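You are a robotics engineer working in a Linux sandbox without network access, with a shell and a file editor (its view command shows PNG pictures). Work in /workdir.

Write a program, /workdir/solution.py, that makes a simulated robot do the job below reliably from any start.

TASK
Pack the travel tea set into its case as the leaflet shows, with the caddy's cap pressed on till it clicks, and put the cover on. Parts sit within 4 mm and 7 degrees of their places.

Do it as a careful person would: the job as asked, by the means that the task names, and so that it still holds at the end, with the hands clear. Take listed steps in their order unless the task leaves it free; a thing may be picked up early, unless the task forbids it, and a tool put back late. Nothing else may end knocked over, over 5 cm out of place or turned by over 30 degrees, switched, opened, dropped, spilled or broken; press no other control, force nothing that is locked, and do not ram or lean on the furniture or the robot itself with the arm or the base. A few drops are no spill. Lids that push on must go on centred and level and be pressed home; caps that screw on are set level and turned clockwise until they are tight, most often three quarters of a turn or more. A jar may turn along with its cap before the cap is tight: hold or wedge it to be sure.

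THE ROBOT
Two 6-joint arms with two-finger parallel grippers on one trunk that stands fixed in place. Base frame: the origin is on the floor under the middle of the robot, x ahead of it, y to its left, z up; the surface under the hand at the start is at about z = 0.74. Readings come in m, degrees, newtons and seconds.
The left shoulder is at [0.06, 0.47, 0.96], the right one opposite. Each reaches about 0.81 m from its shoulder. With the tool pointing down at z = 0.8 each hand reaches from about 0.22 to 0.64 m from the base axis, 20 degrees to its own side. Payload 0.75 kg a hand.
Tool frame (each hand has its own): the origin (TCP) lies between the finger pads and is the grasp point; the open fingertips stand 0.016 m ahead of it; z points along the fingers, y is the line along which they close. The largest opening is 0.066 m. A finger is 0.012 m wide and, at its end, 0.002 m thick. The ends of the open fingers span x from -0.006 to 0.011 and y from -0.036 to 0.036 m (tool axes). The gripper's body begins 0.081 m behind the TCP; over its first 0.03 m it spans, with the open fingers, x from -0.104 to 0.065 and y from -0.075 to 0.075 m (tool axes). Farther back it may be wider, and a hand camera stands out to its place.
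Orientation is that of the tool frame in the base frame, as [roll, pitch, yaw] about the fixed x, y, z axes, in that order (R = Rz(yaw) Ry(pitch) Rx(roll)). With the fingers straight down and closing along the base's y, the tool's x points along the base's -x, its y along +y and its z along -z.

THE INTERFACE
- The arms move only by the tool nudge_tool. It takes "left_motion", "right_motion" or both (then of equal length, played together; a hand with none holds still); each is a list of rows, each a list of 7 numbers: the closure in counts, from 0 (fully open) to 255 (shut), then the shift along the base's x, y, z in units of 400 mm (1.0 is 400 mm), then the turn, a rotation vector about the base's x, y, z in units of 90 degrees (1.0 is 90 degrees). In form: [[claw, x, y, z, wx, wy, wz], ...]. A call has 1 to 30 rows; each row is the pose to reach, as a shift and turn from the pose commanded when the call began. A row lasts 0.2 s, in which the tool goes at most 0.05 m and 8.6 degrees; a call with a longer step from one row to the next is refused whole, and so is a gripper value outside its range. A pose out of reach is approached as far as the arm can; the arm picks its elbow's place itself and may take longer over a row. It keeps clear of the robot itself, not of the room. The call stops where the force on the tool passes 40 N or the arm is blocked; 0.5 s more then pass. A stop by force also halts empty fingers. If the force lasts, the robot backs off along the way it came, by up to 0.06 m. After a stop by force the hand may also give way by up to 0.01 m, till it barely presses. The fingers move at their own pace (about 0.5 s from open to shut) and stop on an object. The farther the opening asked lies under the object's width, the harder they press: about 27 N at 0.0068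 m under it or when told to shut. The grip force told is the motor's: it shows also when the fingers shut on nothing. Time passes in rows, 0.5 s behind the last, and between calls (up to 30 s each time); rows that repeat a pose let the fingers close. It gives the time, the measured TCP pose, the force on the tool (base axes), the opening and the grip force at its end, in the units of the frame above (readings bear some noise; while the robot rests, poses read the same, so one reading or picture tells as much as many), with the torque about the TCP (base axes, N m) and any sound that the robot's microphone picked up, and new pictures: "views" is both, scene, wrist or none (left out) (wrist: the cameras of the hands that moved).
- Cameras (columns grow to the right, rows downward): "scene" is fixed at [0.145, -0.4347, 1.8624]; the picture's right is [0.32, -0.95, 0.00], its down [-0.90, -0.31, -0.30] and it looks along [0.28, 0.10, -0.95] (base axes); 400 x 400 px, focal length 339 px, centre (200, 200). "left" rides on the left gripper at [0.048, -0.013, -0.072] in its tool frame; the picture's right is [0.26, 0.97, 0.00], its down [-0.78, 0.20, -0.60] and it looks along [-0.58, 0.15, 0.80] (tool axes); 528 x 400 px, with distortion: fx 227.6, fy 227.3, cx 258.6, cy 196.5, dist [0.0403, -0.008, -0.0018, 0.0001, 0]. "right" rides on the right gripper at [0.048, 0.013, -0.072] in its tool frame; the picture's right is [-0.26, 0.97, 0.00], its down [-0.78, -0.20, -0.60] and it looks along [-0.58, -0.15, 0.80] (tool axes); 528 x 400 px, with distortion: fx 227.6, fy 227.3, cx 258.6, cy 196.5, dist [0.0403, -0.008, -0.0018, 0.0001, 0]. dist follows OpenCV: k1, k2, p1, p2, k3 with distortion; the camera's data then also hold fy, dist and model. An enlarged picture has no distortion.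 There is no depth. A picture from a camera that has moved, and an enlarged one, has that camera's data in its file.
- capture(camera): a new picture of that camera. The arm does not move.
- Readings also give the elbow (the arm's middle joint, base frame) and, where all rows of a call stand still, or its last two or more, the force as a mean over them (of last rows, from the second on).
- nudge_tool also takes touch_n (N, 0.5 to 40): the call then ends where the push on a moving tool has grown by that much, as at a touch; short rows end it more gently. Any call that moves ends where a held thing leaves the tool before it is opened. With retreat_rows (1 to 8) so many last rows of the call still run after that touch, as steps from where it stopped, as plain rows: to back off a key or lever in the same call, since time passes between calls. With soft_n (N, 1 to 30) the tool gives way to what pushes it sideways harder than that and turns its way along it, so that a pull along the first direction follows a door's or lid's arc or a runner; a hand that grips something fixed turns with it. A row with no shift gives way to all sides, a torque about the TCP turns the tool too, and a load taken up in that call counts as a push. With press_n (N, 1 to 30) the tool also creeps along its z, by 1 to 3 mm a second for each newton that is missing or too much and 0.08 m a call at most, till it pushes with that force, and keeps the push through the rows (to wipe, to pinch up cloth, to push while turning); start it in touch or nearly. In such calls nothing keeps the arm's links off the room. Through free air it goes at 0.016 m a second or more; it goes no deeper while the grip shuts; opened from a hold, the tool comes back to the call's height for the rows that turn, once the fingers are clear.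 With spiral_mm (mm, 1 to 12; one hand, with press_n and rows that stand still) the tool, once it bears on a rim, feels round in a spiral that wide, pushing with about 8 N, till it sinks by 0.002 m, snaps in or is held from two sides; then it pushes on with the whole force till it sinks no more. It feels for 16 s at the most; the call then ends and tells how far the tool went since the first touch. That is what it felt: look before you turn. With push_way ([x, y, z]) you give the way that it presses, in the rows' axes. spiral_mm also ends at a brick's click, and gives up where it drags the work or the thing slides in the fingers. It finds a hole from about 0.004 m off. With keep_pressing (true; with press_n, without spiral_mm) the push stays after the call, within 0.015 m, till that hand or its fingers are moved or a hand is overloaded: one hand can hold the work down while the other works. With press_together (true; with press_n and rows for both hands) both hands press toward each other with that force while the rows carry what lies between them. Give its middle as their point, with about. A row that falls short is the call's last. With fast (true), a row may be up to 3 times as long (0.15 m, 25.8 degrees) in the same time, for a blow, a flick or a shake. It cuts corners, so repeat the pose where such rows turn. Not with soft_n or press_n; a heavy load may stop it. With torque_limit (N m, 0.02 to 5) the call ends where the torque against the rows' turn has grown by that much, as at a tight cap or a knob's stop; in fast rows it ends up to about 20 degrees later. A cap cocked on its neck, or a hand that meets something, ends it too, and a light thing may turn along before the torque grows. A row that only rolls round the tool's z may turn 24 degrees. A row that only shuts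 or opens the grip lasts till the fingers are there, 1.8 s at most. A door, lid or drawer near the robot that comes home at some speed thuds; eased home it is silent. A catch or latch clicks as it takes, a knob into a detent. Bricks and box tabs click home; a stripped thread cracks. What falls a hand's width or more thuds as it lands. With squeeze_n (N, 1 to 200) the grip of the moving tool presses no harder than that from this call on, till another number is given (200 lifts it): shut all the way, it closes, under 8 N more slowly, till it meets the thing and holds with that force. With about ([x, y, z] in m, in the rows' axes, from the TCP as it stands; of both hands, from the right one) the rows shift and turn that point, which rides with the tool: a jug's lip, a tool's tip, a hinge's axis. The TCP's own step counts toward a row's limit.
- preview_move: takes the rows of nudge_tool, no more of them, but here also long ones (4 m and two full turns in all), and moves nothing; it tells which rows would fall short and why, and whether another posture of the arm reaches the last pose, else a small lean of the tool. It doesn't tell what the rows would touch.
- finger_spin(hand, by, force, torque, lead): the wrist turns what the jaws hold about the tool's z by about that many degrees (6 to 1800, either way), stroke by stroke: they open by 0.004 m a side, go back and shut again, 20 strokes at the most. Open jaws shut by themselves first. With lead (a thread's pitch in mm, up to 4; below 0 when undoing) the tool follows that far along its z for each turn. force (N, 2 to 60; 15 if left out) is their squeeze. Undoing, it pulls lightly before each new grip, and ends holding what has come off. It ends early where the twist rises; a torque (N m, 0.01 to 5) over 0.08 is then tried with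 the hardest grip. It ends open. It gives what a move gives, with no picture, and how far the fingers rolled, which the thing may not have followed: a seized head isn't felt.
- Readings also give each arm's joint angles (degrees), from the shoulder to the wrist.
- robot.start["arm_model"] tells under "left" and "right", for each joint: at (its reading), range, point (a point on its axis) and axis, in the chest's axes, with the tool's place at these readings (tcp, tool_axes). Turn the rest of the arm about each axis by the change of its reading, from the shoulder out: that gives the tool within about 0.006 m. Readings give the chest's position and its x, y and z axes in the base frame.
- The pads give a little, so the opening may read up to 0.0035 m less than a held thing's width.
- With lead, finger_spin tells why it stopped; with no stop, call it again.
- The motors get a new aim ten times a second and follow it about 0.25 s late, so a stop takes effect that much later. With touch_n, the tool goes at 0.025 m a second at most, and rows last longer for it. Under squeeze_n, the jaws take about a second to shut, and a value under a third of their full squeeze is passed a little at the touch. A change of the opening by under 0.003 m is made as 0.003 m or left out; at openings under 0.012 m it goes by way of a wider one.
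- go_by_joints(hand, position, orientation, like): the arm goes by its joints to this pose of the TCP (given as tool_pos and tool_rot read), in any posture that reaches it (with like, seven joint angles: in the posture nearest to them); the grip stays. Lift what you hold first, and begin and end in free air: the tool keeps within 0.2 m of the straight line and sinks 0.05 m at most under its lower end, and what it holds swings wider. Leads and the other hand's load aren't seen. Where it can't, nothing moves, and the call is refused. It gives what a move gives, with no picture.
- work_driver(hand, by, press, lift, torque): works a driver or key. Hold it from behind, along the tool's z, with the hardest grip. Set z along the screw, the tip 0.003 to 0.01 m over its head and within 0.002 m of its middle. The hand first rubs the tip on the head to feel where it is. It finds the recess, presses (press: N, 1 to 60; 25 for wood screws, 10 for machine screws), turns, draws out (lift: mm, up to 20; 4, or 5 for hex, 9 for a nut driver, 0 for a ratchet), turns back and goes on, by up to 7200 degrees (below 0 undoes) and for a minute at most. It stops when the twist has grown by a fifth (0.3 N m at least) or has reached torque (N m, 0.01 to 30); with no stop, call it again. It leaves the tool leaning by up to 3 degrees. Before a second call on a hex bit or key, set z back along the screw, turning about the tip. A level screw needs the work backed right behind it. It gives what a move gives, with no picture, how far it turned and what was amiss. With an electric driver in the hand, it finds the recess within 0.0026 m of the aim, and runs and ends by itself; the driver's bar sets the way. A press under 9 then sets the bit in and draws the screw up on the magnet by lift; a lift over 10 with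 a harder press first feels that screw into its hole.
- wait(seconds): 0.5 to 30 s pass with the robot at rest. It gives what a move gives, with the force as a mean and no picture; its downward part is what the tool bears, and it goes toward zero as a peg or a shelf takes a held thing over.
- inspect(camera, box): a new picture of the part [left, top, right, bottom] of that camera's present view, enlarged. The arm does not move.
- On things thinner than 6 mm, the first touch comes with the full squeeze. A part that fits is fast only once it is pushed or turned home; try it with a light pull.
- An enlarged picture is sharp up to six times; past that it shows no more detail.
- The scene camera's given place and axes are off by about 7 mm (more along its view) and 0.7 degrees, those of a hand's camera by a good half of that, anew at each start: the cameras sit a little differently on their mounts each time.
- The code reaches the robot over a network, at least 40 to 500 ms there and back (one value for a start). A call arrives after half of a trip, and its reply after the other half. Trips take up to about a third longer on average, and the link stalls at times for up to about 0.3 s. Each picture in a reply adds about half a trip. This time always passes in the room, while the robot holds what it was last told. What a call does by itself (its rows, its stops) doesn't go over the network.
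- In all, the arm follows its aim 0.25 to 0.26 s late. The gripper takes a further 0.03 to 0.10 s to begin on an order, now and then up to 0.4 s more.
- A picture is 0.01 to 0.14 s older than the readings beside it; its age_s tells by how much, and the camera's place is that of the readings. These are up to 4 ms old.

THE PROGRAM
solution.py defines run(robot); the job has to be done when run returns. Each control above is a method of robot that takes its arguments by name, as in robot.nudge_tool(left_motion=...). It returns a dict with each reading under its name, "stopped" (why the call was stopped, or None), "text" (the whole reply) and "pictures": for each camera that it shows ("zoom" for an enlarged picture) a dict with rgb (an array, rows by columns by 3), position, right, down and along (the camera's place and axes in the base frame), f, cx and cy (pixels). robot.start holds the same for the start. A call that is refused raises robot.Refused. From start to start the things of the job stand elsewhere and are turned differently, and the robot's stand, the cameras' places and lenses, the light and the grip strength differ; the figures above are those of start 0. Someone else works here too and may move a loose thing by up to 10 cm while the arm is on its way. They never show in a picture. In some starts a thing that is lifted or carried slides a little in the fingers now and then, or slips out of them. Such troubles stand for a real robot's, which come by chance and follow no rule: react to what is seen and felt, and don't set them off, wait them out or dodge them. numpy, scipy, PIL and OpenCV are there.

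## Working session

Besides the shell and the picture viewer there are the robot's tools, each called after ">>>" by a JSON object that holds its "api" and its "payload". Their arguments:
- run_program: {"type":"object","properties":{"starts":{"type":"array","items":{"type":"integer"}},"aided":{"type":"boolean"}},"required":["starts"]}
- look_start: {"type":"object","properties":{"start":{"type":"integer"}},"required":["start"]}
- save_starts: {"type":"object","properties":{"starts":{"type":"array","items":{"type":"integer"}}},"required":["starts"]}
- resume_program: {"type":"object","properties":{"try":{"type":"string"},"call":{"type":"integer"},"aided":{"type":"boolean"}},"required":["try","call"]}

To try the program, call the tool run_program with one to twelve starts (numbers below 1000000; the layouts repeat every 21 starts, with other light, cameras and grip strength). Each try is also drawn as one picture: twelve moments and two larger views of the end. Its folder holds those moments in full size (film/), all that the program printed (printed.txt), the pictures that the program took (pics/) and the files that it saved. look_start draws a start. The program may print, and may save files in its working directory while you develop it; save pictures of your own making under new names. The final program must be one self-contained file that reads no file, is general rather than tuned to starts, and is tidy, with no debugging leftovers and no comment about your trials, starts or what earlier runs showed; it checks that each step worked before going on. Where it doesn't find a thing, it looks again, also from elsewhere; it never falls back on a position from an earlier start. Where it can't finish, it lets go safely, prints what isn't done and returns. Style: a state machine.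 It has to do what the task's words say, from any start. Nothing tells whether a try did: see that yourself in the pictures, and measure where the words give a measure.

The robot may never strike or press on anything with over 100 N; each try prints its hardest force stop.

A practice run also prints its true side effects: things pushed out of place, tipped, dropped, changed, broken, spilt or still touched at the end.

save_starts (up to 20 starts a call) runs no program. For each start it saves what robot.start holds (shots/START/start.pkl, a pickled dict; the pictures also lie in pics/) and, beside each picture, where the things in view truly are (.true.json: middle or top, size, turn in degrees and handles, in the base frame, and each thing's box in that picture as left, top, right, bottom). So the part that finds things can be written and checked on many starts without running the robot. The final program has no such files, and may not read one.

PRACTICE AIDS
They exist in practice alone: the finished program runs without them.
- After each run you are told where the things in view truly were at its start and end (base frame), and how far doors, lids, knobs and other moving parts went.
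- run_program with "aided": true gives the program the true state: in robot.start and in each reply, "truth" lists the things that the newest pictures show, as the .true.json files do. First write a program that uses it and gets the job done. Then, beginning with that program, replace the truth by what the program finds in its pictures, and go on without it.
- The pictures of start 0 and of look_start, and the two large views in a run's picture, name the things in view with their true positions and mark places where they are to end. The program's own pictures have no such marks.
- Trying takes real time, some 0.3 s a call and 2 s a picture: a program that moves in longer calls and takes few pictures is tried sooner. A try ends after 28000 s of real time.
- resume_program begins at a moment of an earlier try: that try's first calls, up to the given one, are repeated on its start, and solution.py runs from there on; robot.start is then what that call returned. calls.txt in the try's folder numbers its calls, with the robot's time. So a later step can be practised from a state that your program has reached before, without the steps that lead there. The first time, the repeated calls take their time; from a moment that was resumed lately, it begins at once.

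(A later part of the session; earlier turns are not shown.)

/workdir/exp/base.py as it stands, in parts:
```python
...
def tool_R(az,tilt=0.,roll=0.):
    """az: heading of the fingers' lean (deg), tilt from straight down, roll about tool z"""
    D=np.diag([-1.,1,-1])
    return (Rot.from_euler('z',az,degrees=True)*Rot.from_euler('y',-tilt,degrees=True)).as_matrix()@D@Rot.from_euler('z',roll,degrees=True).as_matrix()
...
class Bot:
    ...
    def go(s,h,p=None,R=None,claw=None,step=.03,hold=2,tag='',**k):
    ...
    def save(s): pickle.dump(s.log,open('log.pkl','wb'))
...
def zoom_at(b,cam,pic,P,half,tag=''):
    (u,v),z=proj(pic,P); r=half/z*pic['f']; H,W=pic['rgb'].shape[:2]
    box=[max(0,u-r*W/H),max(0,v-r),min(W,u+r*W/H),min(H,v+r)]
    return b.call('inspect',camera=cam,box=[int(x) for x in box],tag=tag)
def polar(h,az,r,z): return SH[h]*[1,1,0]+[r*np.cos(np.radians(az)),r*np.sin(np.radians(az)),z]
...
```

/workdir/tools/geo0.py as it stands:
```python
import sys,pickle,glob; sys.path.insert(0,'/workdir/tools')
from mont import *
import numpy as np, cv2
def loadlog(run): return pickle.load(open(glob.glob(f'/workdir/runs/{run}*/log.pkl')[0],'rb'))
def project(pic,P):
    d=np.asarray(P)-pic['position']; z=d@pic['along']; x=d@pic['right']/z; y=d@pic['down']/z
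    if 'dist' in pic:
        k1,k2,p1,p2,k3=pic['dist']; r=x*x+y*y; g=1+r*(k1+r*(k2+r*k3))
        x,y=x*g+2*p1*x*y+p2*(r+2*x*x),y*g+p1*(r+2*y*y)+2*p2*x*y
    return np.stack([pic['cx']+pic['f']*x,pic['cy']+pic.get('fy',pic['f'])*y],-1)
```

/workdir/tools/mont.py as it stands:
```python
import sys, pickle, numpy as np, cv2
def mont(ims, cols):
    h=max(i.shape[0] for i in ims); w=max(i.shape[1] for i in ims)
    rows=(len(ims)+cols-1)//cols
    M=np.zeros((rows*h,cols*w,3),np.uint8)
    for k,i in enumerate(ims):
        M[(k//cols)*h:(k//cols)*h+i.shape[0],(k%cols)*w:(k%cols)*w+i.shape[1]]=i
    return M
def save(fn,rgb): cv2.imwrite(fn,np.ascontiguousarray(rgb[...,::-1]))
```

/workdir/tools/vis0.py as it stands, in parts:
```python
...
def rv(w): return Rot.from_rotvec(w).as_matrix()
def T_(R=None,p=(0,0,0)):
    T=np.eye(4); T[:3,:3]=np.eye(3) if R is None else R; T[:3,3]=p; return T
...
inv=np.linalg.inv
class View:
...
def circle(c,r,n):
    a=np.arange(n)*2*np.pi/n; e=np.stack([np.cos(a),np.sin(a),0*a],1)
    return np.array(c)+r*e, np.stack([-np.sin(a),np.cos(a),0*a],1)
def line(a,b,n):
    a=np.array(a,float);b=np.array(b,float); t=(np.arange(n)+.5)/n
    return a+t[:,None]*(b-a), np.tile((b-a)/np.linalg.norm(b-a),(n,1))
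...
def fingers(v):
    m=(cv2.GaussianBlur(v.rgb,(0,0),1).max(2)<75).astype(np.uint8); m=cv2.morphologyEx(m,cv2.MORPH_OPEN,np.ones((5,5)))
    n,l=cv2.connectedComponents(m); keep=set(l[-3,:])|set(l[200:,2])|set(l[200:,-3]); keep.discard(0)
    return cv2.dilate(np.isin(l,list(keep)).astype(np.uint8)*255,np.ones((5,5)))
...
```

View /workdir/out/m1.png

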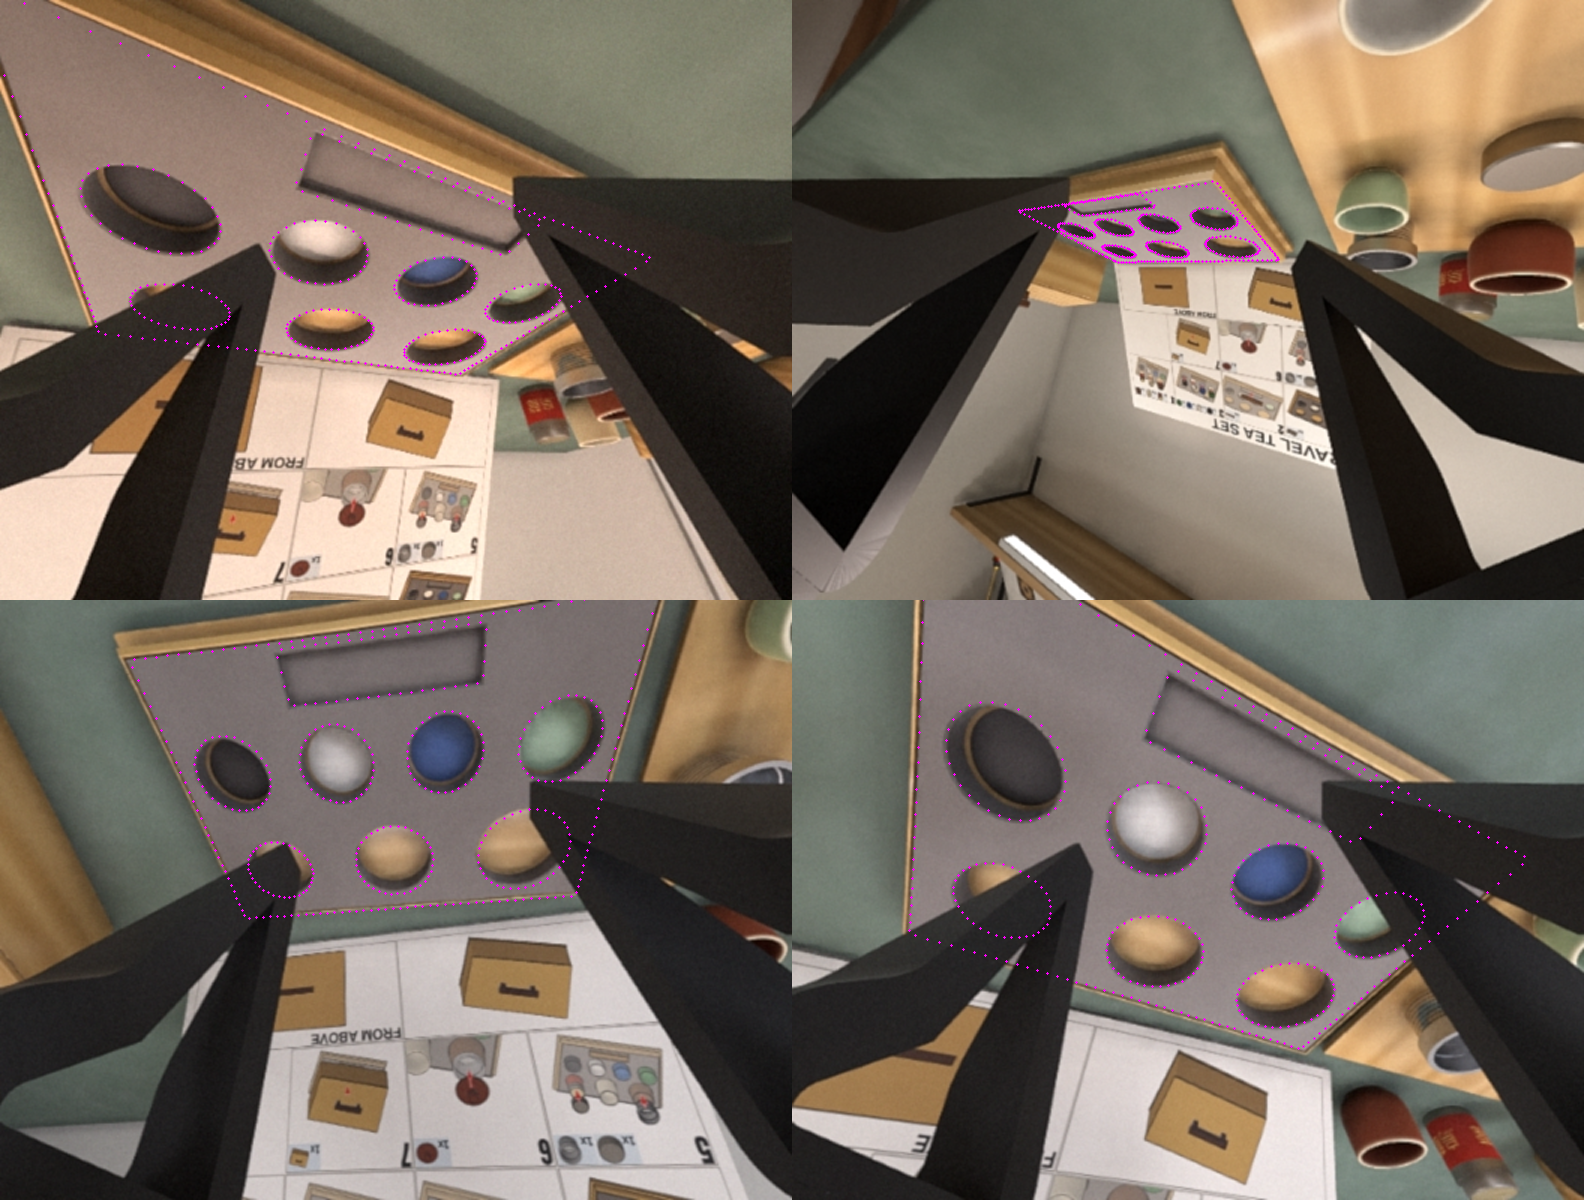

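```bash
cd /workdir; cat > tools/cal2.py <<'E'
import sys; sys.path.insert(0,'/workdir/tools')
from geo0 import *; from vis0 import *
np.set_printoptions(suppress=True,linewidth=170,precision=2)
D=pickle.load(open('/workdir/out/cal1.pkl','rb'))
for d in D:
    d['v']=View(d['pic']); d['v'].bad=fingers(d['v'])
g=dict(G0); keys=['yc','rc','xc','x0','x1','x2','yb','r0','r1','r2','ys','sx','sy','zl','lx','ly']
def model(g):
    z=g['z']; l=[circle((x,g['yc'],z),g['rc'],32) for x in np.array([-1.5,-.5,.5,1.5])*g['dc']+g['xc']]
    l+=[circle((g['x%d'%i],g['yb'],z),g['r%d'%i],36) for i in range(3)]
    def rc(c,hx,hy,nx,ny):
        q=[np.array(c)+[i*hx,j*hy,0] for i,j in((-1,-1),(1,-1),(1,1),(-1,1))]
        return cat([line(q[i],q[(i+1)%4],(nx,ny)[i%2]) for i in range(4)])
    return cat(l+[rc((0,g['ys'],z),g['sx'],g['sy'],18,4),rc((0,0,g['zl']),g['lx'],g['ly'],44,30)])
for it in range(5):
    M=model(g); H=0;b=0; dM=[(model({**g,k:g[k]+1e-5})[0]) for k in keys]
    for d in D:
        v=d['v']; T,e,n,ok,r=fit(v,M,d['T'],(4,3,3)); d['T']=T; d['frac']=(ok&(abs(r)<1)).sum()/ok.sum()
        if d['tag']!='cal' or d['h']!='right': continue
        f=lambda T,P:((v.px(xf(T,P))-e)*n).sum(1)
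        r=f(T,M[0]); Jp=np.stack([(f(T@T_(rv(x[3:]),x[:3]),M[0])-r)/1e-5 for x in np.eye(6)*1e-5],1); Jg=np.stack([(f(T,P)-r)/1e-5 for P in dM],1)
        w=np.sqrt(ok/(1+(r/1.2)**2)**2); Jp*=w[:,None];Jg*=w[:,None];r=r*w
        Q=np.linalg.qr(Jp)[0]; Jg-=Q@(Q.T@Jg); r-=Q@(Q.T@r); H=H+Jg.T@Jg; b=b+Jg.T@r
    x=-np.linalg.solve(H,b)
    for k,dx in zip(keys,x): g[k]+=dx
    print(np.mean([d['frac'] for d in D]))
print({k:round(float(v)*1e3,2) for k,v in g.items()})
for d in D: del d['v']
pickle.dump(D,open('/workdir/out/cal2.pkl','wb'))
for d in D[:70:2]:
    Tt=d['W']@inv(d['T']); h=d['h']; st=d['state']
    Tool=T_(Rot.from_euler('xyz',st[h+'_tool_rot'],degrees=True).as_matrix(),st[h+'_tool_pos'])
    E=inv(Tool)@Tt@inv(d['Tr'])@Tool
    print(h[0],d['tag'],np.round(st[h+'_joint angles']).astype(int),'tool-frame err',E[:3,3]*1e3,Rot.from_matrix(E[:3,:3]).as_rotvec(degrees=True))
E
python3 tools/cal2.py
```

```text
0.704940596917885
0.7935293170587224
0.8734081926982278
0.9015671481060458
0.9133761529167392
{'z': 26.0, 'yc': -24.15, 'rc': 22.7, 'dc': 68.0, 'xc': 0.01, 'x0': -88.02, 'x1': 4.97, 'x2': 91.97, 'yb': 46.84, 'r0': 30.87, 'r1': 27.95, 'r2': 23.43, 'ys': -71.71, 'sx': 54.06, 'sy': 12.11, 'zl': 26.03, 'lx': 134.75, 'ly': 89.25}
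r cal [ 32  25   0  91   4  60 -27] tool-frame err [-5.36 -1.08  6.05] [ 1.32 -0.36 -0.85]
r cal [42 31  0 79 -1 69 34] tool-frame err [-5.72 -2.21  7.53] [ 0.69 -1.94 -0.83]
r cal [43 35  0 72 -3 68 36] tool-frame err [-5.61 -1.21  5.11] [ 0.67 -1.45 -0.72]
r cal [ 33  41   0  68   1  67 -48] tool-frame err [-6.21 -0.89  6.35] [ 1.33  0.03 -0.74]
r cal [ 30  18   0 108  20  37 -42] tool-frame err [-5.35 -0.28  6.17] [ 0.71 -0.08 -1.28]
r cal [39 32  0 68  1 83 -5] tool-frame err [-3.32 -1.47  7.41] [ 1.67 -1.65 -0.54]
r cal [ 33  15   0 113   9  32 -16] tool-frame err [-5.91 -0.17  5.  ] [ 0.68 -0.31 -1.23]
r cal [ 36  47   0  41   4 100  -8] tool-frame err [-5.78 -2.89  7.58] [ 1.07 -0.67 -0.09]
r cal [ 52  17   0 119 -49  21 119] tool-frame err [-2.59 -0.16  3.97] [-0.86 -0.29 -1.51]
r cal [ 43  18   0 111 -11  32  82] tool-frame err [-4.61 -0.13  4.75] [-0.15 -0.88 -1.25]
r cal [ 29  27   0  92   8  50 -28] tool-frame err [-5.79 -0.99  6.07] [ 1.08 -0.19 -1.01]
r cal [ 41  14   0 114 -11  37  32] tool-frame err [-5.88 -0.07  6.14] [ 0.37 -1.35 -1.31]
r cal [ 36  20   0 113   4  29  -6] tool-frame err [-5.8   0.26  5.82] [ 0.76 -0.69 -1.4 ]
r cal [ 32  48   0  44   4 105   9] tool-frame err [-6.98 -0.45  7.92] [ 1.85 -0.73  0.41]
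r cal [36 44  0 56  2 89  4] tool-frame err [-5.36 -1.55  6.55] [ 1.56 -1.08 -0.31]
r step [36 32  0 82  1 66  0] tool-frame err [-5.55 -1.57  6.16] [ 1.33 -0.91 -0.8 ]
r step [35 34  0 79  1 67 -1] tool-frame err [-5.61 -1.34  6.15] [ 1.36 -0.89 -0.81]
r step [35 34  0 82  1 66 -1] tool-frame err [-5.42 -1.47  6.4 ] [ 1.32 -0.89 -0.83]
r step [36 33  0 83  1 66  0] tool-frame err [-5.62 -1.33  6.16] [ 1.32 -0.88 -0.84]
r step [36 34  0 80  1 67  1] tool-frame err [-5.45 -1.51  6.09] [ 1.29 -0.93 -0.79]
r step [36 34  0 82  1 66  0] tool-frame err [-5.83 -1.5   6.12] [ 1.29 -0.9  -0.82]
r step [35 33  0 83  1 66  0] tool-frame err [-5.51 -1.64  6.12] [ 1.34 -0.9  -0.81]
r step [35 33  0 82  1 67  0] tool-frame err [-5.59 -1.38  6.22] [ 1.38 -0.88 -0.74]
r step [35 33  0 82  1 66  0] tool-frame err [-5.61 -1.32  5.95] [ 1.31 -0.92 -0.81]
r step [35 33  0 82  1 66  0] tool-frame err [-5.57 -1.58  6.04] [ 1.34 -0.9  -0.85]
l cal [52 42  0 60  3 56 -5] tool-frame err [ 0.38  6.95 -1.4 ] [ 3.13  1.49 -3.26]
l cal [ 45  40   0  53  10  72 -26] tool-frame err [ 0.84  2.1  -6.11] [ 3.85  0.17 -2.31]
l cal [51 40  0 52  3 80 -5] tool-frame err [ 1.87  4.02 -4.12] [ 3.78  1.55 -1.88]
l cal [ 64  39   0  65 -12  54  28] tool-frame err [-0.54  9.24  0.04] [ 1.34  3.16 -3.5 ]
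l cal [ 49  38   0  56   4  71 -14] tool-frame err [ 1.23  4.53 -2.91] [ 3.9   0.88 -2.29]
l cal [ 47  18   0 110  26  20 -35] tool-frame err [-2.25  3.59 -3.8 ] [ 1.58  0.68 -4.75]
l cal [49 35  0 73  2 48 -3] tool-frame err [-0.33  8.28 -1.66] [ 2.86  1.77 -3.61]
l cal [57 36  0 56  2 73  1] tool-frame err [ 1.55  3.94 -4.21] [ 3.23  1.9  -2.41]
l cal [ 44  46   0  32   5  91 -44] tool-frame err [ 4.67  5.57 12.59] [ 5.15 -2.97 -0.77]
l cal [ 44  41   0  65  19  50 -37] tool-frame err [-1.26  4.78 -6.47] [ 3.36 -0.17 -3.55]
```

```bash
cd /workdir; cat > tools/kin0.py <<'E'
from vis0 import *
SH={'left':np.array([.06,.47,.96]),'right':np.array([.06,-.47,.96])}
L1,L2,L3,OFF=.30594,.3,.1997,np.arctan2(.06,.3)
def Rz(a): c,s=np.cos(a),np.sin(a); return np.array([[c,-s,0],[s,c,0],[0,0,1]])
def Ry(a): c,s=np.cos(a),np.sin(a); return np.array([[c,0,s],[0,1,0],[-s,0,c]])
def fk(h,q,full=False):
    A=Rz(q[0]); E=SH[h]+L1*(A@Ry(q[1]+OFF))[:,2]; B=A@Ry(q[1]+q[2]); W=E+L2*B[:,2]; C=B@Rz(q[3]); R=C@Ry(q[4])@Rz(q[5]); p=W+L3*R[:,2]
    if full: return T_(R,p),np.array([[0,0,1],A[:,1],A[:,1],B[:,2],C[:,1],R[:,2]]),np.array([SH[h],SH[h],E,W,W,W])
    return T_(R,p)
def ik(h,T,near=None):
    R=T[:3,:3]; d=T[:3,3]-L3*R[:,2]-SH[h]; az=np.arctan2(d[1],d[0]); D=np.linalg.norm(d)
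    g=np.arccos(np.clip((D*D-L1*L1-L2*L2)/(2*L1*L2),-1,1)); a=np.arctan2(np.hypot(*d[:2]),d[2])-np.arctan2(L2*np.sin(g),L1+L2*np.cos(g))
    M=(Rz(az)@Ry(a+g)).T@R
    q=np.array([az,a-OFF,g+OFF,np.arctan2(M[1,2],M[0,2]),np.arccos(np.clip(M[2,2],-1,1)),np.arctan2(M[2,1],-M[2,0])])
    return q
def readq(h,st):
    j=np.radians(st[h+'_joint angles']); s=1 if h=='right' else -1
    return np.array([s*j[0],j[1],j[3],s*j[4],j[5],s*j[6]])
def readT(h,st): return T_(Rot.from_euler('xyz',st[h+'_tool_rot'],degrees=True).as_matrix(),st[h+'_tool_pos'])
def log6(T): return np.r_[T[:3,3],Rot.from_matrix(T[:3,:3]).as_rotvec()]
def exp6(x): return T_(rv(x[3:]),x[:3])
def grav(h,q,load=0):
    T,ax,pt=fk(h,q,True); E,W=pt[2],pt[3]; R=T[:3,:3]
    ms=[(.8,(SH[h]+E)/2,2),(.7,(E+W)/2,3),(.65,W+.08*R[:,2],6),(.1,W+.1*R[:,2]-.06*R[:,0],6),(load,T[:3,3],6)]
    return np.array([sum(np.cross(c-pt[j],[0,0,-9.81*m])@ax[j] for m,c,n in ms if j<n) for j in range(6)])
E
cat > tools/cal3.py <<'E'
import sys; sys.path.insert(0,'/workdir/tools')
from geo0 import *; from kin0 import *
from scipy.optimize import least_squares
np.set_printoptions(suppress=True,linewidth=170,precision=2)
D=pickle.load(open('/workdir/out/cal2.pkl','rb'))
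d=D[3]; print(np.degrees(ik('right',readT('right',d['state']))),np.degrees(readq('right',d['state'])))
print(np.std([log6(inv(fk(d['h'],readq(d['h'],d['state'])))@readT(d['h'],d['state'])) for d in D],0)*1e3, np.mean([log6(inv(fk(d['h'],readq(d['h'],d['state'])))@readT(d['h'],d['state'])) for d in D],0)*1e3)
for mode in (0,1,2):
  for run in ['008_start8','008_start6','008_start18']:
    for h in ['right','left']:
        S=[d for d in D if d['run']==run and d['h']==h and d['tag']=='cal' and d['frac']>.8]
        for d in S:
            d['Tt']=readT(h,d['state']); d['q']=ik(h,d['Tt']); d['X']=inv(d['Tt'])@d['Tr']; d['g']=grav(h,d['q'])
        def res(x,prior=True):
            r=[]
            for d in S:
                q=d['q']+x[:6]
                if mode>=1: q=q+x[15:21]*d['g']
                if mode>=2: q=q+x[21:27]*(d['q']-S[0]['q'])
                Tc=fk(h,q)@d['X']@exp6(x[6:12]); W=d['W']@exp6([x[12],x[13],0,0,0,x[14]])
                e=log6(inv(d['T'])@inv(Tc)@W); r.append(e/([5e-4]*3+[3e-3]*3))
            if not prior: return np.array(r)
            return np.r_[np.ravel(r),x/np.r_[[.05]*6,[.003]*3,[.006]*3,4e-4,4e-4,.006,[.02]*6,[.05]*6]]
        x=least_squares(res,np.zeros(27),loss='soft_l1',x_scale=1e-3).x; r=res(x,False)
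        print(mode,run[4:],h[0],len(S),'rms',np.median(abs(r),0)*1.48*([.5]*3+[.172]*3),'dq',np.degrees(x[:6]),*(['\n      cam',x[6:9]*1e3,np.degrees(x[9:12]),'k',np.degrees(x[16:21])] if mode else []),*(['gain%',x[21:]*100] if mode==2 else []))
E
python3 tools/cal3.py
```

```text
[ 10.79   4.09 130.43  51.02  33.37 -87.69] [ 10.8   4.1 130.4  51.   33.3 -87.7]
[0.29 0.31 0.32 0.74 0.97 1.13] [ 0.21 -0.06 -0.25  0.01 -0.86  0.42]
0 start8 r 26 rms [0.22 0.37 0.46 0.17 0.13 0.09] dq [ 0.51 -0.34  0.48 -1.32 -0.61  0.25]
0 start8 l 18 rms [0.65 0.57 0.7  0.17 0.08 0.11] dq [ 1.58  0.24 -0.49 -3.5   2.36 -0.3 ]
0 start6 r 28 rms [0.41 0.3  0.74 0.18 0.19 0.12] dq [-0.13  0.22 -0.18 -0.05  1.86 -2.28]
0 start6 l 18 rms [0.62 0.57 0.43 0.14 0.13 0.11] dq [-0.44  0.28 -0.02  1.52  0.37 -0.18]
0 start18 r 24 rms [0.53 0.49 0.88 0.36 0.17 0.14] dq [-2.16 -0.78  0.75  5.68 -0.04 -2.83]
0 start18 l 20 rms [0.29 0.52 0.88 0.18 0.2  0.12] dq [-0.61 -0.32  0.28  0.61 -1.19 -0.05]
1 start8 r 26 rms [0.26 0.33 0.46 0.16 0.11 0.09] dq [ 0.53 -0.62  0.59 -1.33 -0.63  0.27] 
      cam [-0.02  0.12  9.7 ] [-0.44 -0.02 -0.01] k [ 0.03 -0.01  0.36  0.36 -0.09]
1 start8 l 18 rms [0.65 0.53 0.67 0.16 0.1  0.1 ] dq [ 1.58 -0.45  0.34 -3.49  2.3  -0.37] 
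      cam [-2.    4.11  2.1 ] [-0.01 -0.31 -0.17] k [ 0.06 -0.18  0.28  0.11  0.02]
1 start6 r 28 rms [0.52 0.31 0.64 0.19 0.21 0.11] dq [-0.34  1.04 -0.5  -0.06  1.98 -2.29] 
      cam [-5.82  3.07  4.24] [0.17 0.23 0.17] k [-0.06 -0.11 -0.17  0.29  0.08]
1 start6 l 18 rms [0.54 0.41 0.59 0.18 0.13 0.11] dq [-0.44  0.    0.99  1.49  0.58 -0.16] 
      cam [-2.93 -0.16  2.99] [ 0.   -0.04  0.  ] k [ 0.04 -0.3   0.73 -0.46 -0.01]
1 start18 r 24 rms [0.37 0.47 0.76 0.38 0.22 0.12] dq [-2.16 -1.49  1.36  5.66 -0.08 -2.84] 
      cam [-1.69 -0.61  1.41] [-0.82  0.05  0.02] k [ 0.08 -0.16  0.39  0.38  0.06]
1 start18 l 20 rms [0.23 0.31 0.58 0.18 0.24 0.14] dq [-0.65 -1.16  1.61  0.64 -1.11 -0.08] 
      cam [-1.11 -3.26 -0.97] [0.07 0.   0.02] k [ 0.08 -0.32  0.64 -0.28 -0.  ]
2 start8 r 26 rms [0.19 0.3  0.43 0.22 0.1  0.07] dq [ 0.53 -0.26  0.94 -1.37 -0.69  0.33] 
      cam [ 0.09 -0.08 10.04] [-0.39 -0.04 -0.03] k [-0.05 -0.07 -0.36 -0.07 -0.11] gain% [ 0.36  0.01 -0.76 -0.38 -0.83  0.03]
2 start8 l 18 rms [0.68 0.39 0.57 0.15 0.1  0.12] dq [ 1.51 -0.25 -1.5  -3.48  2.65 -0.38] 
      cam [-1.06  3.68  2.89] [ 0.03 -0.28 -0.18] k [ 0.03  0.32  0.01 -0.78  0.03] gain% [0.57 1.02 0.95 0.29 0.02 0.17]
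2 start6 r 28 rms [0.38 0.37 0.62 0.23 0.2  0.09] dq [-0.32  2.07 -0.9  -0.04  1.74 -2.23] 
      cam [-5.72  3.68  3.24] [0.25 0.19 0.15] k [-0.2   0.06 -0.3  -0.53  0.08] gain% [-0.6   0.1  -0.84  0.27 -1.01  0.01]
2 start6 l 18 rms [0.43 0.37 0.41 0.16 0.1  0.06] dq [-0.5  -0.07 -0.13  1.53  0.77 -0.21] 
      cam [-2.21 -0.53  2.76] [ 0.05 -0.02  0.01] k [ 0.07 -0.06 -0.15 -0.81 -0.01] gain% [ 0.06  0.62  0.84 -0.72  0.38  0.24]
2 start18 r 24 rms [0.41 0.48 0.67 0.23 0.16 0.14] dq [-2.17  0.66 -0.35  5.67 -0.27 -2.74] 
      cam [-1.38 -0.47  1.48] [-0.73 -0.01 -0.02] k [-0.28  0.51 -0.02 -0.85  0.  ] gain% [ 0.39  2.38 -0.31  0.17 -1.41  0.13]
2 start18 l 20 rms [0.22 0.37 0.52 0.18 0.23 0.11] dq [-0.67 -1.08  1.14  0.65 -0.94 -0.1 ] 
      cam [-0.91 -3.6  -0.95] [0.15 0.04 0.04] k [ 0.06 -0.19 -0.28 -1.   -0.01] gain% [ 0.28  0.29  0.12 -0.21 -0.26  0.32]
```

```bash
cd /workdir
cat > tools/fr1.py <<'E'
import sys; sys.path.insert(0,'/workdir/tools')
from geo0 import *; from kin0 import *
np.set_printoptions(suppress=True,linewidth=170,precision=2)
L=loadlog('008_start8'); q0=None
for l in L:
    if l['tag'] in('step','wait'):
        h='right'; p,R=l['cmd'][h]; qc=ik(h,T_(R,p)); T=readT(h,l['state']); q=ik(h,T)
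        if q0 is None: q0=qc; p0=p
        print((p-p0)*1e3,(T[:3,3]-p0)*1e3,'qc',np.degrees(qc-q0)[[0,1,2,4]],'q-qc',np.degrees(q-qc),l['state'].get('right_mean force'))
E
python3 tools/fr1.py; python3 - <<'E'
import pickle,numpy as np
for s in range(0,21,3):
    d=pickle.load(open(f'/workdir/shots/{s}/start.pkl','rb')); p=d['pictures']['left']
    print(s,d['chest position'],d['arm_model']['left']['point'][1],p['f'],p['cx'],p['dist'][:2],p['rgb'].shape,d['pictures']['scene']['position'],d['left_tool_pos'],d['right_tool_pos'])
E
```

```text
[0. 0. 0.] [-5.9 -2.2  2.2] qc [0. 0. 0. 0.] q-qc [-0.3  -0.91  1.16  1.33  0.34 -0.85] [-9.85, -6.38, 0.92]
[2. 0. 0.] [-4.4 -1.4  2.4] qc [-0.14  0.29 -0.52  0.23] q-qc [-0.23 -0.98  1.25  1.43  0.22 -0.92] [-10.78, -6.4, 0.41]
[4. 0. 0.] [-2.6 -0.8  2.4] qc [-0.27  0.59 -1.05  0.47] q-qc [-0.16 -0.94  1.19  1.43  0.25 -0.94] [-10.89, -6.68, 0.65]
[6. 0. 0.] [-0.6 -0.7  2.8] qc [-0.41  0.89 -1.59  0.7 ] q-qc [-0.15 -0.97  1.16  1.42  0.31 -0.92] [-11.08, -6.94, 0.52]
[8. 0. 0.] [ 1.6 -0.8  2.4] qc [-0.55  1.19 -2.13  0.94] q-qc [-0.17 -0.92  1.15  1.42  0.27 -0.94] [-11.09, -6.71, 0.49]
[10.  0.  0.] [ 3.2 -0.7  2.6] qc [-0.68  1.49 -2.67  1.18] q-qc [-0.14 -0.99  1.24  1.42  0.25 -0.8 ] [-11.37, -6.78, 0.32]
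[12.  0.  0.] [ 5.5 -0.1  2.2] qc [-0.81  1.79 -3.22  1.42] q-qc [-0.1  -0.85  1.08  1.41  0.28 -0.75] [-11.57, -7.3, 0.57]
[10.  0.  0.] [5.8 0.  2.2] qc [-0.68  1.49 -2.67  1.18] q-qc [-0.25 -0.55  0.55  1.41  0.41 -0.9 ] [-1.93, -0.61, 0.89]
[8. 0. 0.] [ 5.7 -0.2  1.4] qc [-0.55  1.19 -2.13  0.94] q-qc [-0.39 -0.29  0.23  1.42  0.36 -1.06] [5.54, 3.87, 1.23]
[6. 0. 0.] [ 4.7 -0.9 -0.5] qc [-0.41  0.89 -1.59  0.7 ] q-qc [-0.53  0.07 -0.01  1.42  0.45 -1.19] [7.42, 5.25, 0.67]
[4. 0. 0.] [ 2.5 -2.3 -2.9] qc [-0.27  0.59 -1.05  0.47] q-qc [-0.65  0.35 -0.    1.42  0.56 -1.32] [10.0, 6.35, -1.36]
[2. 0. 0.] [ 0.2 -3.9 -5.9] qc [-0.14  0.29 -0.52  0.23] q-qc [-0.78  0.58  0.22  1.42  0.41 -1.47] [11.47, 6.82, -2.53]
[0. 0. 0.] [-0.9 -4.4 -5.6] qc [0. 0. 0. 0.] q-qc [-0.9   0.63  0.06  1.43  0.51 -1.48] [12.41, 7.64, -2.75]
[-2.  0.  0.] [-3.1 -4.5 -5.5] qc [ 0.14 -0.29  0.52 -0.23] q-qc [-0.9   0.58  0.14  1.43  0.48 -1.49] [12.67, 7.38, -2.43]
[-4.  0.  0.] [-5.1 -4.1 -4.6] qc [ 0.28 -0.58  1.04 -0.46] q-qc [-0.86  0.48  0.13  1.44  0.49 -1.46] [12.26, 7.54, -2.87]
[-6.  0.  0.] [-7.  -4.6 -5.3] qc [ 0.42 -0.87  1.55 -0.68] q-qc [-0.92  0.51  0.24  1.45  0.35 -1.53] [12.31, 7.46, -3.07]
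[-4.  0.  0.] [-7.2 -4.5 -5.1] qc [ 0.28 -0.58  1.04 -0.46] q-qc [-0.75  0.18  0.77  1.45  0.14 -1.37] [5.64, 3.92, -2.84]
[-2.  0.  0.] [-7.4 -4.5 -4.2] qc [ 0.14 -0.29  0.52 -0.23] q-qc [-0.6  -0.15  1.18  1.44  0.17 -1.21] [-4.39, -3.15, -3.35]
[0. 0. 0.] [-5.8 -3.3 -2.1] qc [0. 0. 0. 0.] q-qc [-0.46 -0.39  1.16  1.44  0.23 -1.05] [-6.79, -4.88, -1.87]
[0. 2. 0.] [-4.4 -2.2  0.1] qc [ 0.19  0.21 -0.38  0.17] q-qc [-0.64 -0.66  1.17  1.43  0.18 -1.23] [-7.35, -5.82, -0.38]
[0. 4. 0.] [-2.9 -1.4  1.8] qc [ 0.38  0.43 -0.77  0.34] q-qc [-0.85 -0.84  1.13  1.43  0.2  -1.54] [-9.88, -7.62, 0.02]
[0. 6. 0.] [-3.   0.2  2.1] qc [ 0.57  0.64 -1.15  0.51] q-qc [-0.88 -0.93  1.23  1.43  0.19 -1.46] [-9.76, -7.79, 0.6]
[0. 8. 0.] [-3.   2.5  2.1] qc [ 0.75  0.86 -1.55  0.68] q-qc [-0.84 -0.97  1.3   1.43  0.05 -1.43] [-9.74, -8.41, 0.4]
[ 0. 10.  0.] [-3.3  5.3  2.6] qc [ 0.94  1.08 -1.94  0.86] q-qc [-0.75 -0.91  1.1   1.43  0.29 -1.32] [-10.05, -8.26, 0.3]
[ 0. 12.  0.] [-3.   6.5  2.7] qc [ 1.13  1.31 -2.34  1.04] q-qc [-0.84 -0.97  1.18  1.43  0.26 -1.41] [-9.97, -8.82, 0.48]
[ 0. 10.  0.] [-2.7  6.8  2.8] qc [ 0.94  1.08 -1.94  0.86] q-qc [-0.64 -0.74  0.75  1.43  0.37 -1.21] [-5.27, -4.46, 1.59]
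[0. 8. 0.] [-2.5  7.3  2.5] qc [ 0.75  0.86 -1.55  0.68] q-qc [-0.42 -0.47  0.34  1.43  0.41 -1.  ] [2.1, 1.49, 1.16]
[0. 6. 0.] [-2.7  7.1  2. ] qc [ 0.57  0.64 -1.15  0.51] q-qc [-0.24 -0.27  0.07  1.43  0.47 -0.82] [5.67, 4.65, 1.27]
[0. 4. 0.] [-3.9  5.2 -0.5] qc [ 0.38  0.43 -0.77  0.34] q-qc [-0.15 -0.03  0.18  1.44  0.44 -0.83] [6.6, 6.05, 0.18]
[0. 2. 0.] [-4.1  3.2 -1.7] qc [ 0.19  0.21 -0.38  0.17] q-qc [-0.14  0.17  0.07  1.44  0.54 -0.83] [8.8, 7.7, -0.75]
[0. 0. 0.] [-4.7  0.6 -3.7] qc [0. 0. 0. 0.] q-qc [-0.16  0.31  0.24  1.44  0.44 -0.85] [9.76, 8.04, -1.82]
[ 0. -2.  0.] [-4.9 -1.2 -5.2] qc [-0.19 -0.21  0.38 -0.17] q-qc [-0.13  0.56  0.12  1.44  0.52 -0.82] [10.85, 8.9, -2.51]
[ 0. -4.  0.] [-4.5 -3.4 -6. ] qc [-0.38 -0.42  0.75 -0.33] q-qc [-0.17  0.67  0.09  1.44  0.44 -0.87] [11.25, 8.65, -2.75]
[ 0. -6.  0.] [-4.6 -5.2 -5.4] qc [-0.58 -0.63  1.12 -0.49] q-qc [-0.15  0.56  0.16  1.44  0.38 -0.85] [11.29, 9.0, -2.89]
[ 0. -4.  0.] [-4.6 -5.4 -5.2] qc [-0.38 -0.42  0.75 -0.33] q-qc [-0.36  0.32  0.55  1.44  0.23 -1.06] [6.25, 4.66, -2.62]
[ 0. -2.  0.] [-4.5 -5.4 -5. ] qc [-0.19 -0.21  0.38 -0.17] q-qc [-0.56  0.1   0.89  1.43  0.11 -1.26] [2.66, 2.0, -3.32]
[0. 0. 0.] [-4.9 -5.6 -4.3] qc [0. 0. 0. 0.] q-qc [-0.74 -0.12  1.15  1.43  0.28 -1.43] [-4.72, -3.86, -2.94]
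[0. 0. 2.] [-5.1 -5.6 -3.4] qc [ 0.   -0.17 -0.12  0.29] q-qc [-0.73  0.    1.16  1.43  0.24 -1.41] [-3.77, -3.1, -3.54]
[0. 0. 4.] [-5.1 -5.3 -2.3] qc [ 0.   -0.33 -0.25  0.58] q-qc [-0.7   0.1   1.16  1.43  0.14 -1.48] [-3.57, -3.66, -3.89]
[0. 0. 6.] [-5.6 -5.6 -1.8] qc [ 0.   -0.49 -0.38  0.87] q-qc [-0.69  0.25  1.23  1.42  0.13 -1.46] [-1.68, -1.98, -4.44]
[0. 0. 8.] [-5.8 -5.5 -0.8] qc [ 0.   -0.65 -0.51  1.17] q-qc [-0.67  0.43  1.11  1.42  0.26 -1.43] [-1.48, -1.69, -5.34]
[ 0.  0. 10.] [-5.6 -5.4 -0.3] qc [ 0.   -0.81 -0.65  1.46] q-qc [-0.67  0.59  1.15  1.42  0.07 -1.43] [-0.01, -0.39, -5.57]
[ 0.  0. 12.] [-6.1 -5.6  1.7] qc [ 0.   -0.97 -0.79  1.76] q-qc [-0.66  0.61  1.11  1.41  0.29 -1.4 ] [-0.54, -1.18, -5.84]
[ 0.  0. 10.] [-5.6 -5.2  2.2] qc [ 0.   -0.81 -0.65  1.46] q-qc [-0.65  0.4   0.96  1.41  0.45 -1.4 ] [1.33, 0.48, -4.02]
[0. 0. 8.] [-4.3 -4.1  2.4] qc [ 0.   -0.65 -0.51  1.17] q-qc [-0.64  0.21  0.82  1.42  0.27 -1.4 ] [2.01, 0.47, -2.86]
[0. 0. 6.] [-3.6 -3.5  2.6] qc [ 0.   -0.49 -0.38  0.87] q-qc [-0.63  0.01  0.71  1.42  0.28 -1.39] [2.43, 1.4, -1.22]
[0. 0. 4.] [-2.8 -3.1  2.8] qc [ 0.   -0.33 -0.25  0.58] q-qc [-0.64 -0.14  0.51  1.42  0.43 -1.41] [2.87, 1.9, -0.33]
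[0. 0. 2.] [-2.4 -2.7  2.8] qc [ 0.   -0.17 -0.12  0.29] q-qc [-0.63 -0.33  0.43  1.42  0.5  -1.41] [-1.0, -1.16, 1.01]
[0. 0. 0.] [-1.5 -2.1  2.6] qc [0. 0. 0. 0.] q-qc [-0.63 -0.47  0.31  1.43  0.47 -1.32] [2.46, 1.06, 1.94]
[ 0.  0. -2.] [-0.6 -1.4  2.6] qc [ 0.    0.17  0.12 -0.29] q-qc [-0.63 -0.62  0.15  1.43  0.47 -1.32] [1.15, 0.74, 2.32]
[ 0.  0. -4.] [-0.2 -1.   2.3] qc [ 0.    0.34  0.24 -0.58] q-qc [-0.62 -0.79  0.1   1.43  0.49 -1.32] [1.47, 1.09, 3.3]
[ 0.  0. -6.] [-0.1 -1.   0.7] qc [ 0.    0.51  0.36 -0.86] q-qc [-0.62 -0.88  0.17  1.44  0.41 -1.33] [2.72, 1.27, 3.88]
[ 0.  0. -4.] [-0.4 -1.1  0.3] qc [ 0.    0.34  0.24 -0.58] q-qc [-0.61 -0.73  0.41  1.44  0.02 -1.32] [1.61, 0.97, 2.38]
[ 0.  0. -2.] [-1.9 -2.2  0.2] qc [ 0.    0.17  0.12 -0.29] q-qc [-0.62 -0.57  0.57  1.43  0.2  -1.32] [0.0, -0.43, 0.57]
[0. 0. 0.] [-2.6 -2.6  0.2] qc [0. 0. 0. 0.] q-qc [-0.61 -0.36  0.61  1.43  0.25 -1.3 ] [-0.53, -0.81, -0.5]
[0. 0. 0.] [-2.6 -2.5  0.3] qc [0. 0. 0. 0.] q-qc [-0.6  -0.36  0.59  1.43  0.27 -1.39] [-0.21, -0.75, -0.44]
[0. 0. 0.] [-2.8 -2.3  0.4] qc [0. 0. 0. 0.] q-qc [-0.56 -0.37  0.59  1.43  0.28 -1.36] [-0.19, -0.41, -0.26]
0 [-0.0001, -0.0001, 0.96] [0.06, 0.47, 0.0] 227.6 258.6 [ 0.0403 -0.008 ] (400, 528, 3) [ 0.145  -0.4347  1.8624] [0.3494, 0.042, 0.9868] [0.3327, -0.3277, 1.0418]
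3 [0.0001, 0.0001, 0.96] [0.06, 0.47, 0.0] 227.6 258.6 [ 0.0403 -0.008 ] (400, 528, 3) [ 0.0536 -0.7803  1.6896] [0.3272, 0.1329, 1.0079] [0.2676, -0.11, 1.062]
6 [-0.0002, -0.0001, 0.9599] [0.06, 0.47, 0.0] 227.6 258.6 [ 0.0403 -0.008 ] (400, 528, 3) [ 0.0578 -0.1471  1.8335] [0.364, 0.2623, 1.067] [0.3444, -0.0717, 1.0264]
9 [-0.0, 0.0001, 0.96] [0.06, 0.47, 0.0] 227.6 258.6 [ 0.0403 -0.008 ] (400, 528, 3) [0.0253 0.6774 1.8724] [0.3166, 0.158, 1.0304] [0.3299, -0.1254, 1.0284]
12 [0.0001, -0.0001, 0.96] [0.06, 0.47, 0.0] 227.6 258.6 [ 0.0403 -0.008 ] (400, 528, 3) [0.0576 0.3784 1.7213] [0.3086, 0.1738, 1.0557] [0.2819, -0.0619, 1.0601]
15 [-0.0, -0.0001, 0.9599] [0.06, 0.47, 0.0] 227.6 258.6 [ 0.0403 -0.008 ] (400, 528, 3) [0.2283 0.5687 1.5802] [0.3795, 0.1742, 0.9873] [0.3428, -0.082, 1.0314]
18 [-0.0001, 0.0001, 0.9599] [0.06, 0.47, 0.0] 227.6 258.6 [ 0.0403 -0.008 ] (400, 528, 3) [-0.0065  0.3571  1.6088] [0.4555, 0.306, 0.9889] [0.3378, -0.1006, 1.0107]
```

```bash
cd /workdir
cat exp/base.py - > solution.py <<'E'
def run(robot):
    b=Bot(robot); sc=robot.start['pictures']['scene']; print(sc['position'])
    b.go('left',polar('left',0,.3,1.0),tool_R(0))
    b.go('left',polar('left',45,.3,1.0),tool_R(45))
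    p=np.array([.42,-.1,1.0]); d=p+[-.03,-.03,.05]-sc['position']; d/=np.linalg.norm(d)
    z=np.array([.8,.6,-.3]); z-=d*(z@d); z/=np.linalg.norm(z)
    b.go('right',p,tool_R(30,40))
    for k,claw in ((0,0),(0,255),(1,0),(2,0)):
        if k==0: x=d; y=np.cross(z,x)
        else: y=np.cross(d,np.cross(d,[0,0,1]))*0+d*(1 if k==1 else -1); x=np.cross(y,z)
        R=np.stack([x,y,z],1)
        if k==2: b.go('right',p,np.stack([d,np.cross(z,d),z],1))
        b.go('right',p,R,claw=claw,hold=4)
        zoom_at(b,'scene',sc,p-z*.07,.15,tag='g')
    b.save()
E
```

```text
(no output)
```

>>> {"api": "run_program", "payload": {"starts": [6]}}

```text
start 6: the program ran to its end; ended at 25 s after 12 calls; force stops 0; side effects: none; picture: runs/009_start6/film.png
truly, at the start (base frame, m): fitted tea case middle [0.505, -0.137, 0.753], turned -93.0 degrees; clay brewing pot middle [0.674, 0.12, 0.763], turned -159.0 degrees; sharing pitcher middle [0.61, 0.303, 0.778], turned -147.0 degrees; sealed travel caddy middle [0.673, 0.217, 0.771], turned -109.0 degrees; tasting cup middle [0.442, 0.071, 0.765], turned 151.0 degrees; tasting cup middle [0.42, 0.262, 0.765], turned -90.0 degrees; tasting cup middle [0.349, 0.126, 0.765], turned -79.0 degrees; tasting cup middle [0.42, 0.17, 0.765], turned -90.0 degrees; steel infuser middle [0.536, 0.069, 0.766], turned -122.0 degrees; clay pot lid middle [0.5, 0.262, 0.761], turned -90.0 degrees; bamboo tea scoop middle [0.309, 0.243, 0.755], turned 54.0 degrees; bamboo case cover middle [0.443, -0.489, 0.8], turned -16.0 degrees; travel caddy cap middle [0.488, 0.183, 0.756], turned -67.0 degrees; tea ware board middle [0.46, 0.17, 0.744], turned -90.0 degrees; checked towel middle [0.394, 0.5, 0.762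], its own corners [[0.302, 0.599, 0.771], [0.302, 0.393, 0.774], [0.489, 0.406, 0.746], [0.5, 0.617, 0.746]], 36% lying open; bamboo washing basket middle [0.5, 0.5, 0.777], turned -90.0 degrees
truly, at the end (base frame, m): fitted tea case middle [0.505, -0.137, 0.753], turned -93.0 degrees; clay brewing pot middle [0.674, 0.12, 0.763], turned -159.0 degrees; sharing pitcher middle [0.61, 0.303, 0.778], turned -147.0 degrees; sealed travel caddy middle [0.673, 0.217, 0.771], turned -109.0 degrees; tasting cup middle [0.442, 0.071, 0.765], turned 151.0 degrees; tasting cup middle [0.42, 0.262, 0.765], turned -90.0 degrees; tasting cup middle [0.349, 0.126, 0.765], turned -79.0 degrees; tasting cup middle [0.42, 0.17, 0.765], turned -90.0 degrees; steel infuser middle [0.536, 0.069, 0.766], turned -122.0 degrees; clay pot lid middle [0.5, 0.262, 0.761], turned -90.0 degrees; bamboo tea scoop middle [0.309, 0.243, 0.755], turned 54.0 degrees; bamboo case cover middle [0.443, -0.489, 0.8], turned -16.0 degrees; travel caddy cap middle [0.488, 0.183, 0.756], turned -67.0 degrees; checked towel middle [0.394, 0.5, 0.762], its own corners [[0.302, 0.599, 0.771], [0.302, 0.393, 0.774], [0.489, 0.406, 0.746], [0.5, 0.617, 0.746]], 36% lying open; travel tea set leaflet middle [0.742, -0.155, 0.873], turned -89.0 degrees; tea ware board middle [0.46, 0.17, 0.744], turned -90.0 degrees
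[ 0.0578 -0.1471  1.8335]
 left cmd [0.36 0.47 1.  ] err mm [ 0.  -1.6 -0.6] deg [-0.8  0.4  0.1] F [8.2, -0.4, 1.4] w 0.066 0.1 None
 left cmd [0.2721 0.6821 1.    ] err mm [-3.5 -4.2  0.5] deg [-0.8 -0.4 -0.2] F [-5.1, -6.3, -2.6] w 0.066 0.1 None
 right cmd [ 0.42 -0.1   1.  ] err mm [-1.7  1.  -5.3] deg [-0.2  1.3  0.6] F [7.1, 9.5, 0.1] w 0.066 0.1 None
 right cmd [ 0.42 -0.1   1.  ] err mm [-2.   2.1  6.5] deg [-5.1  9.7 -2.2] F [-0.2, 1.8, 4.5] w 0.066 0.0 None
 right cmd [ 0.42 -0.1   1.  ] err mm [-2.3  2.1  5.2] deg [-5.2  9.5 -1.8] F [0.3, 1.5, 3.4] w 0.0 19.1 None
 right cmd [ 0.42 -0.1   1.  ] err mm [-1.3 -1.4  1.7] deg [ 4.8  3.1 -8.2] F [-3.4, -5.4, 4.9] w 0.0658 0.1 None
 right cmd [ 0.42 -0.1   1.  ] err mm [-0.8  2.9 -3.6] deg [-5.9 10.  -2.3] F [4.4, 6.3, -5.4] w 0.0658 0.1 None
 right cmd [ 0.42 -0.1   1.  ] err mm [-1.6  3.1 -4.4] deg [-64.7 -50.9 -18.7] F [4.9, 6.1, -5.1] w 0.0658 0.1 None
```

```bash
cd /workdir; python3 - <<'E'
import sys; sys.path.insert(0,'/workdir/tools')
from geo0 import *; from kin0 import *
ims=[]
for l in loadlog('009'):
    if l['tag']=='g':
        T=readT('right',l['state']); pic=l['out']['pictures']['zoom']; k=0 if abs(T[:3,0]@pic['along'])<.6 else 1
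        u,v=np.meshgrid(np.arange(-250,250)*.0005,np.arange(-480,80)*.0005)
        P=T[:3,3]+u[...,None]*T[:3,k]+v[...,None]*T[:3,2]
        m=project(pic,P).astype(np.float32)-.5
        im=cv2.remap(pic['rgb'],m[...,0],m[...,1],cv2.INTER_CUBIC); im=(255*(im/255.)**.6).astype(np.uint8)
        for a in range(10,500,40): im[::3,a]=(255,255,0)
        for a in range(0,560,40): im[a,::3]=(255,255,0)
        im[:,250]=(255,0,0); im[480]=(255,0,0); cv2.putText(im,'xy'[k]+' right, grid 20mm',(5,550),0,.6,(255,0,255),2)
        ims.append(im)
save('out/m1.png',mont(ims,2))
E
```

```text
(no output)
```

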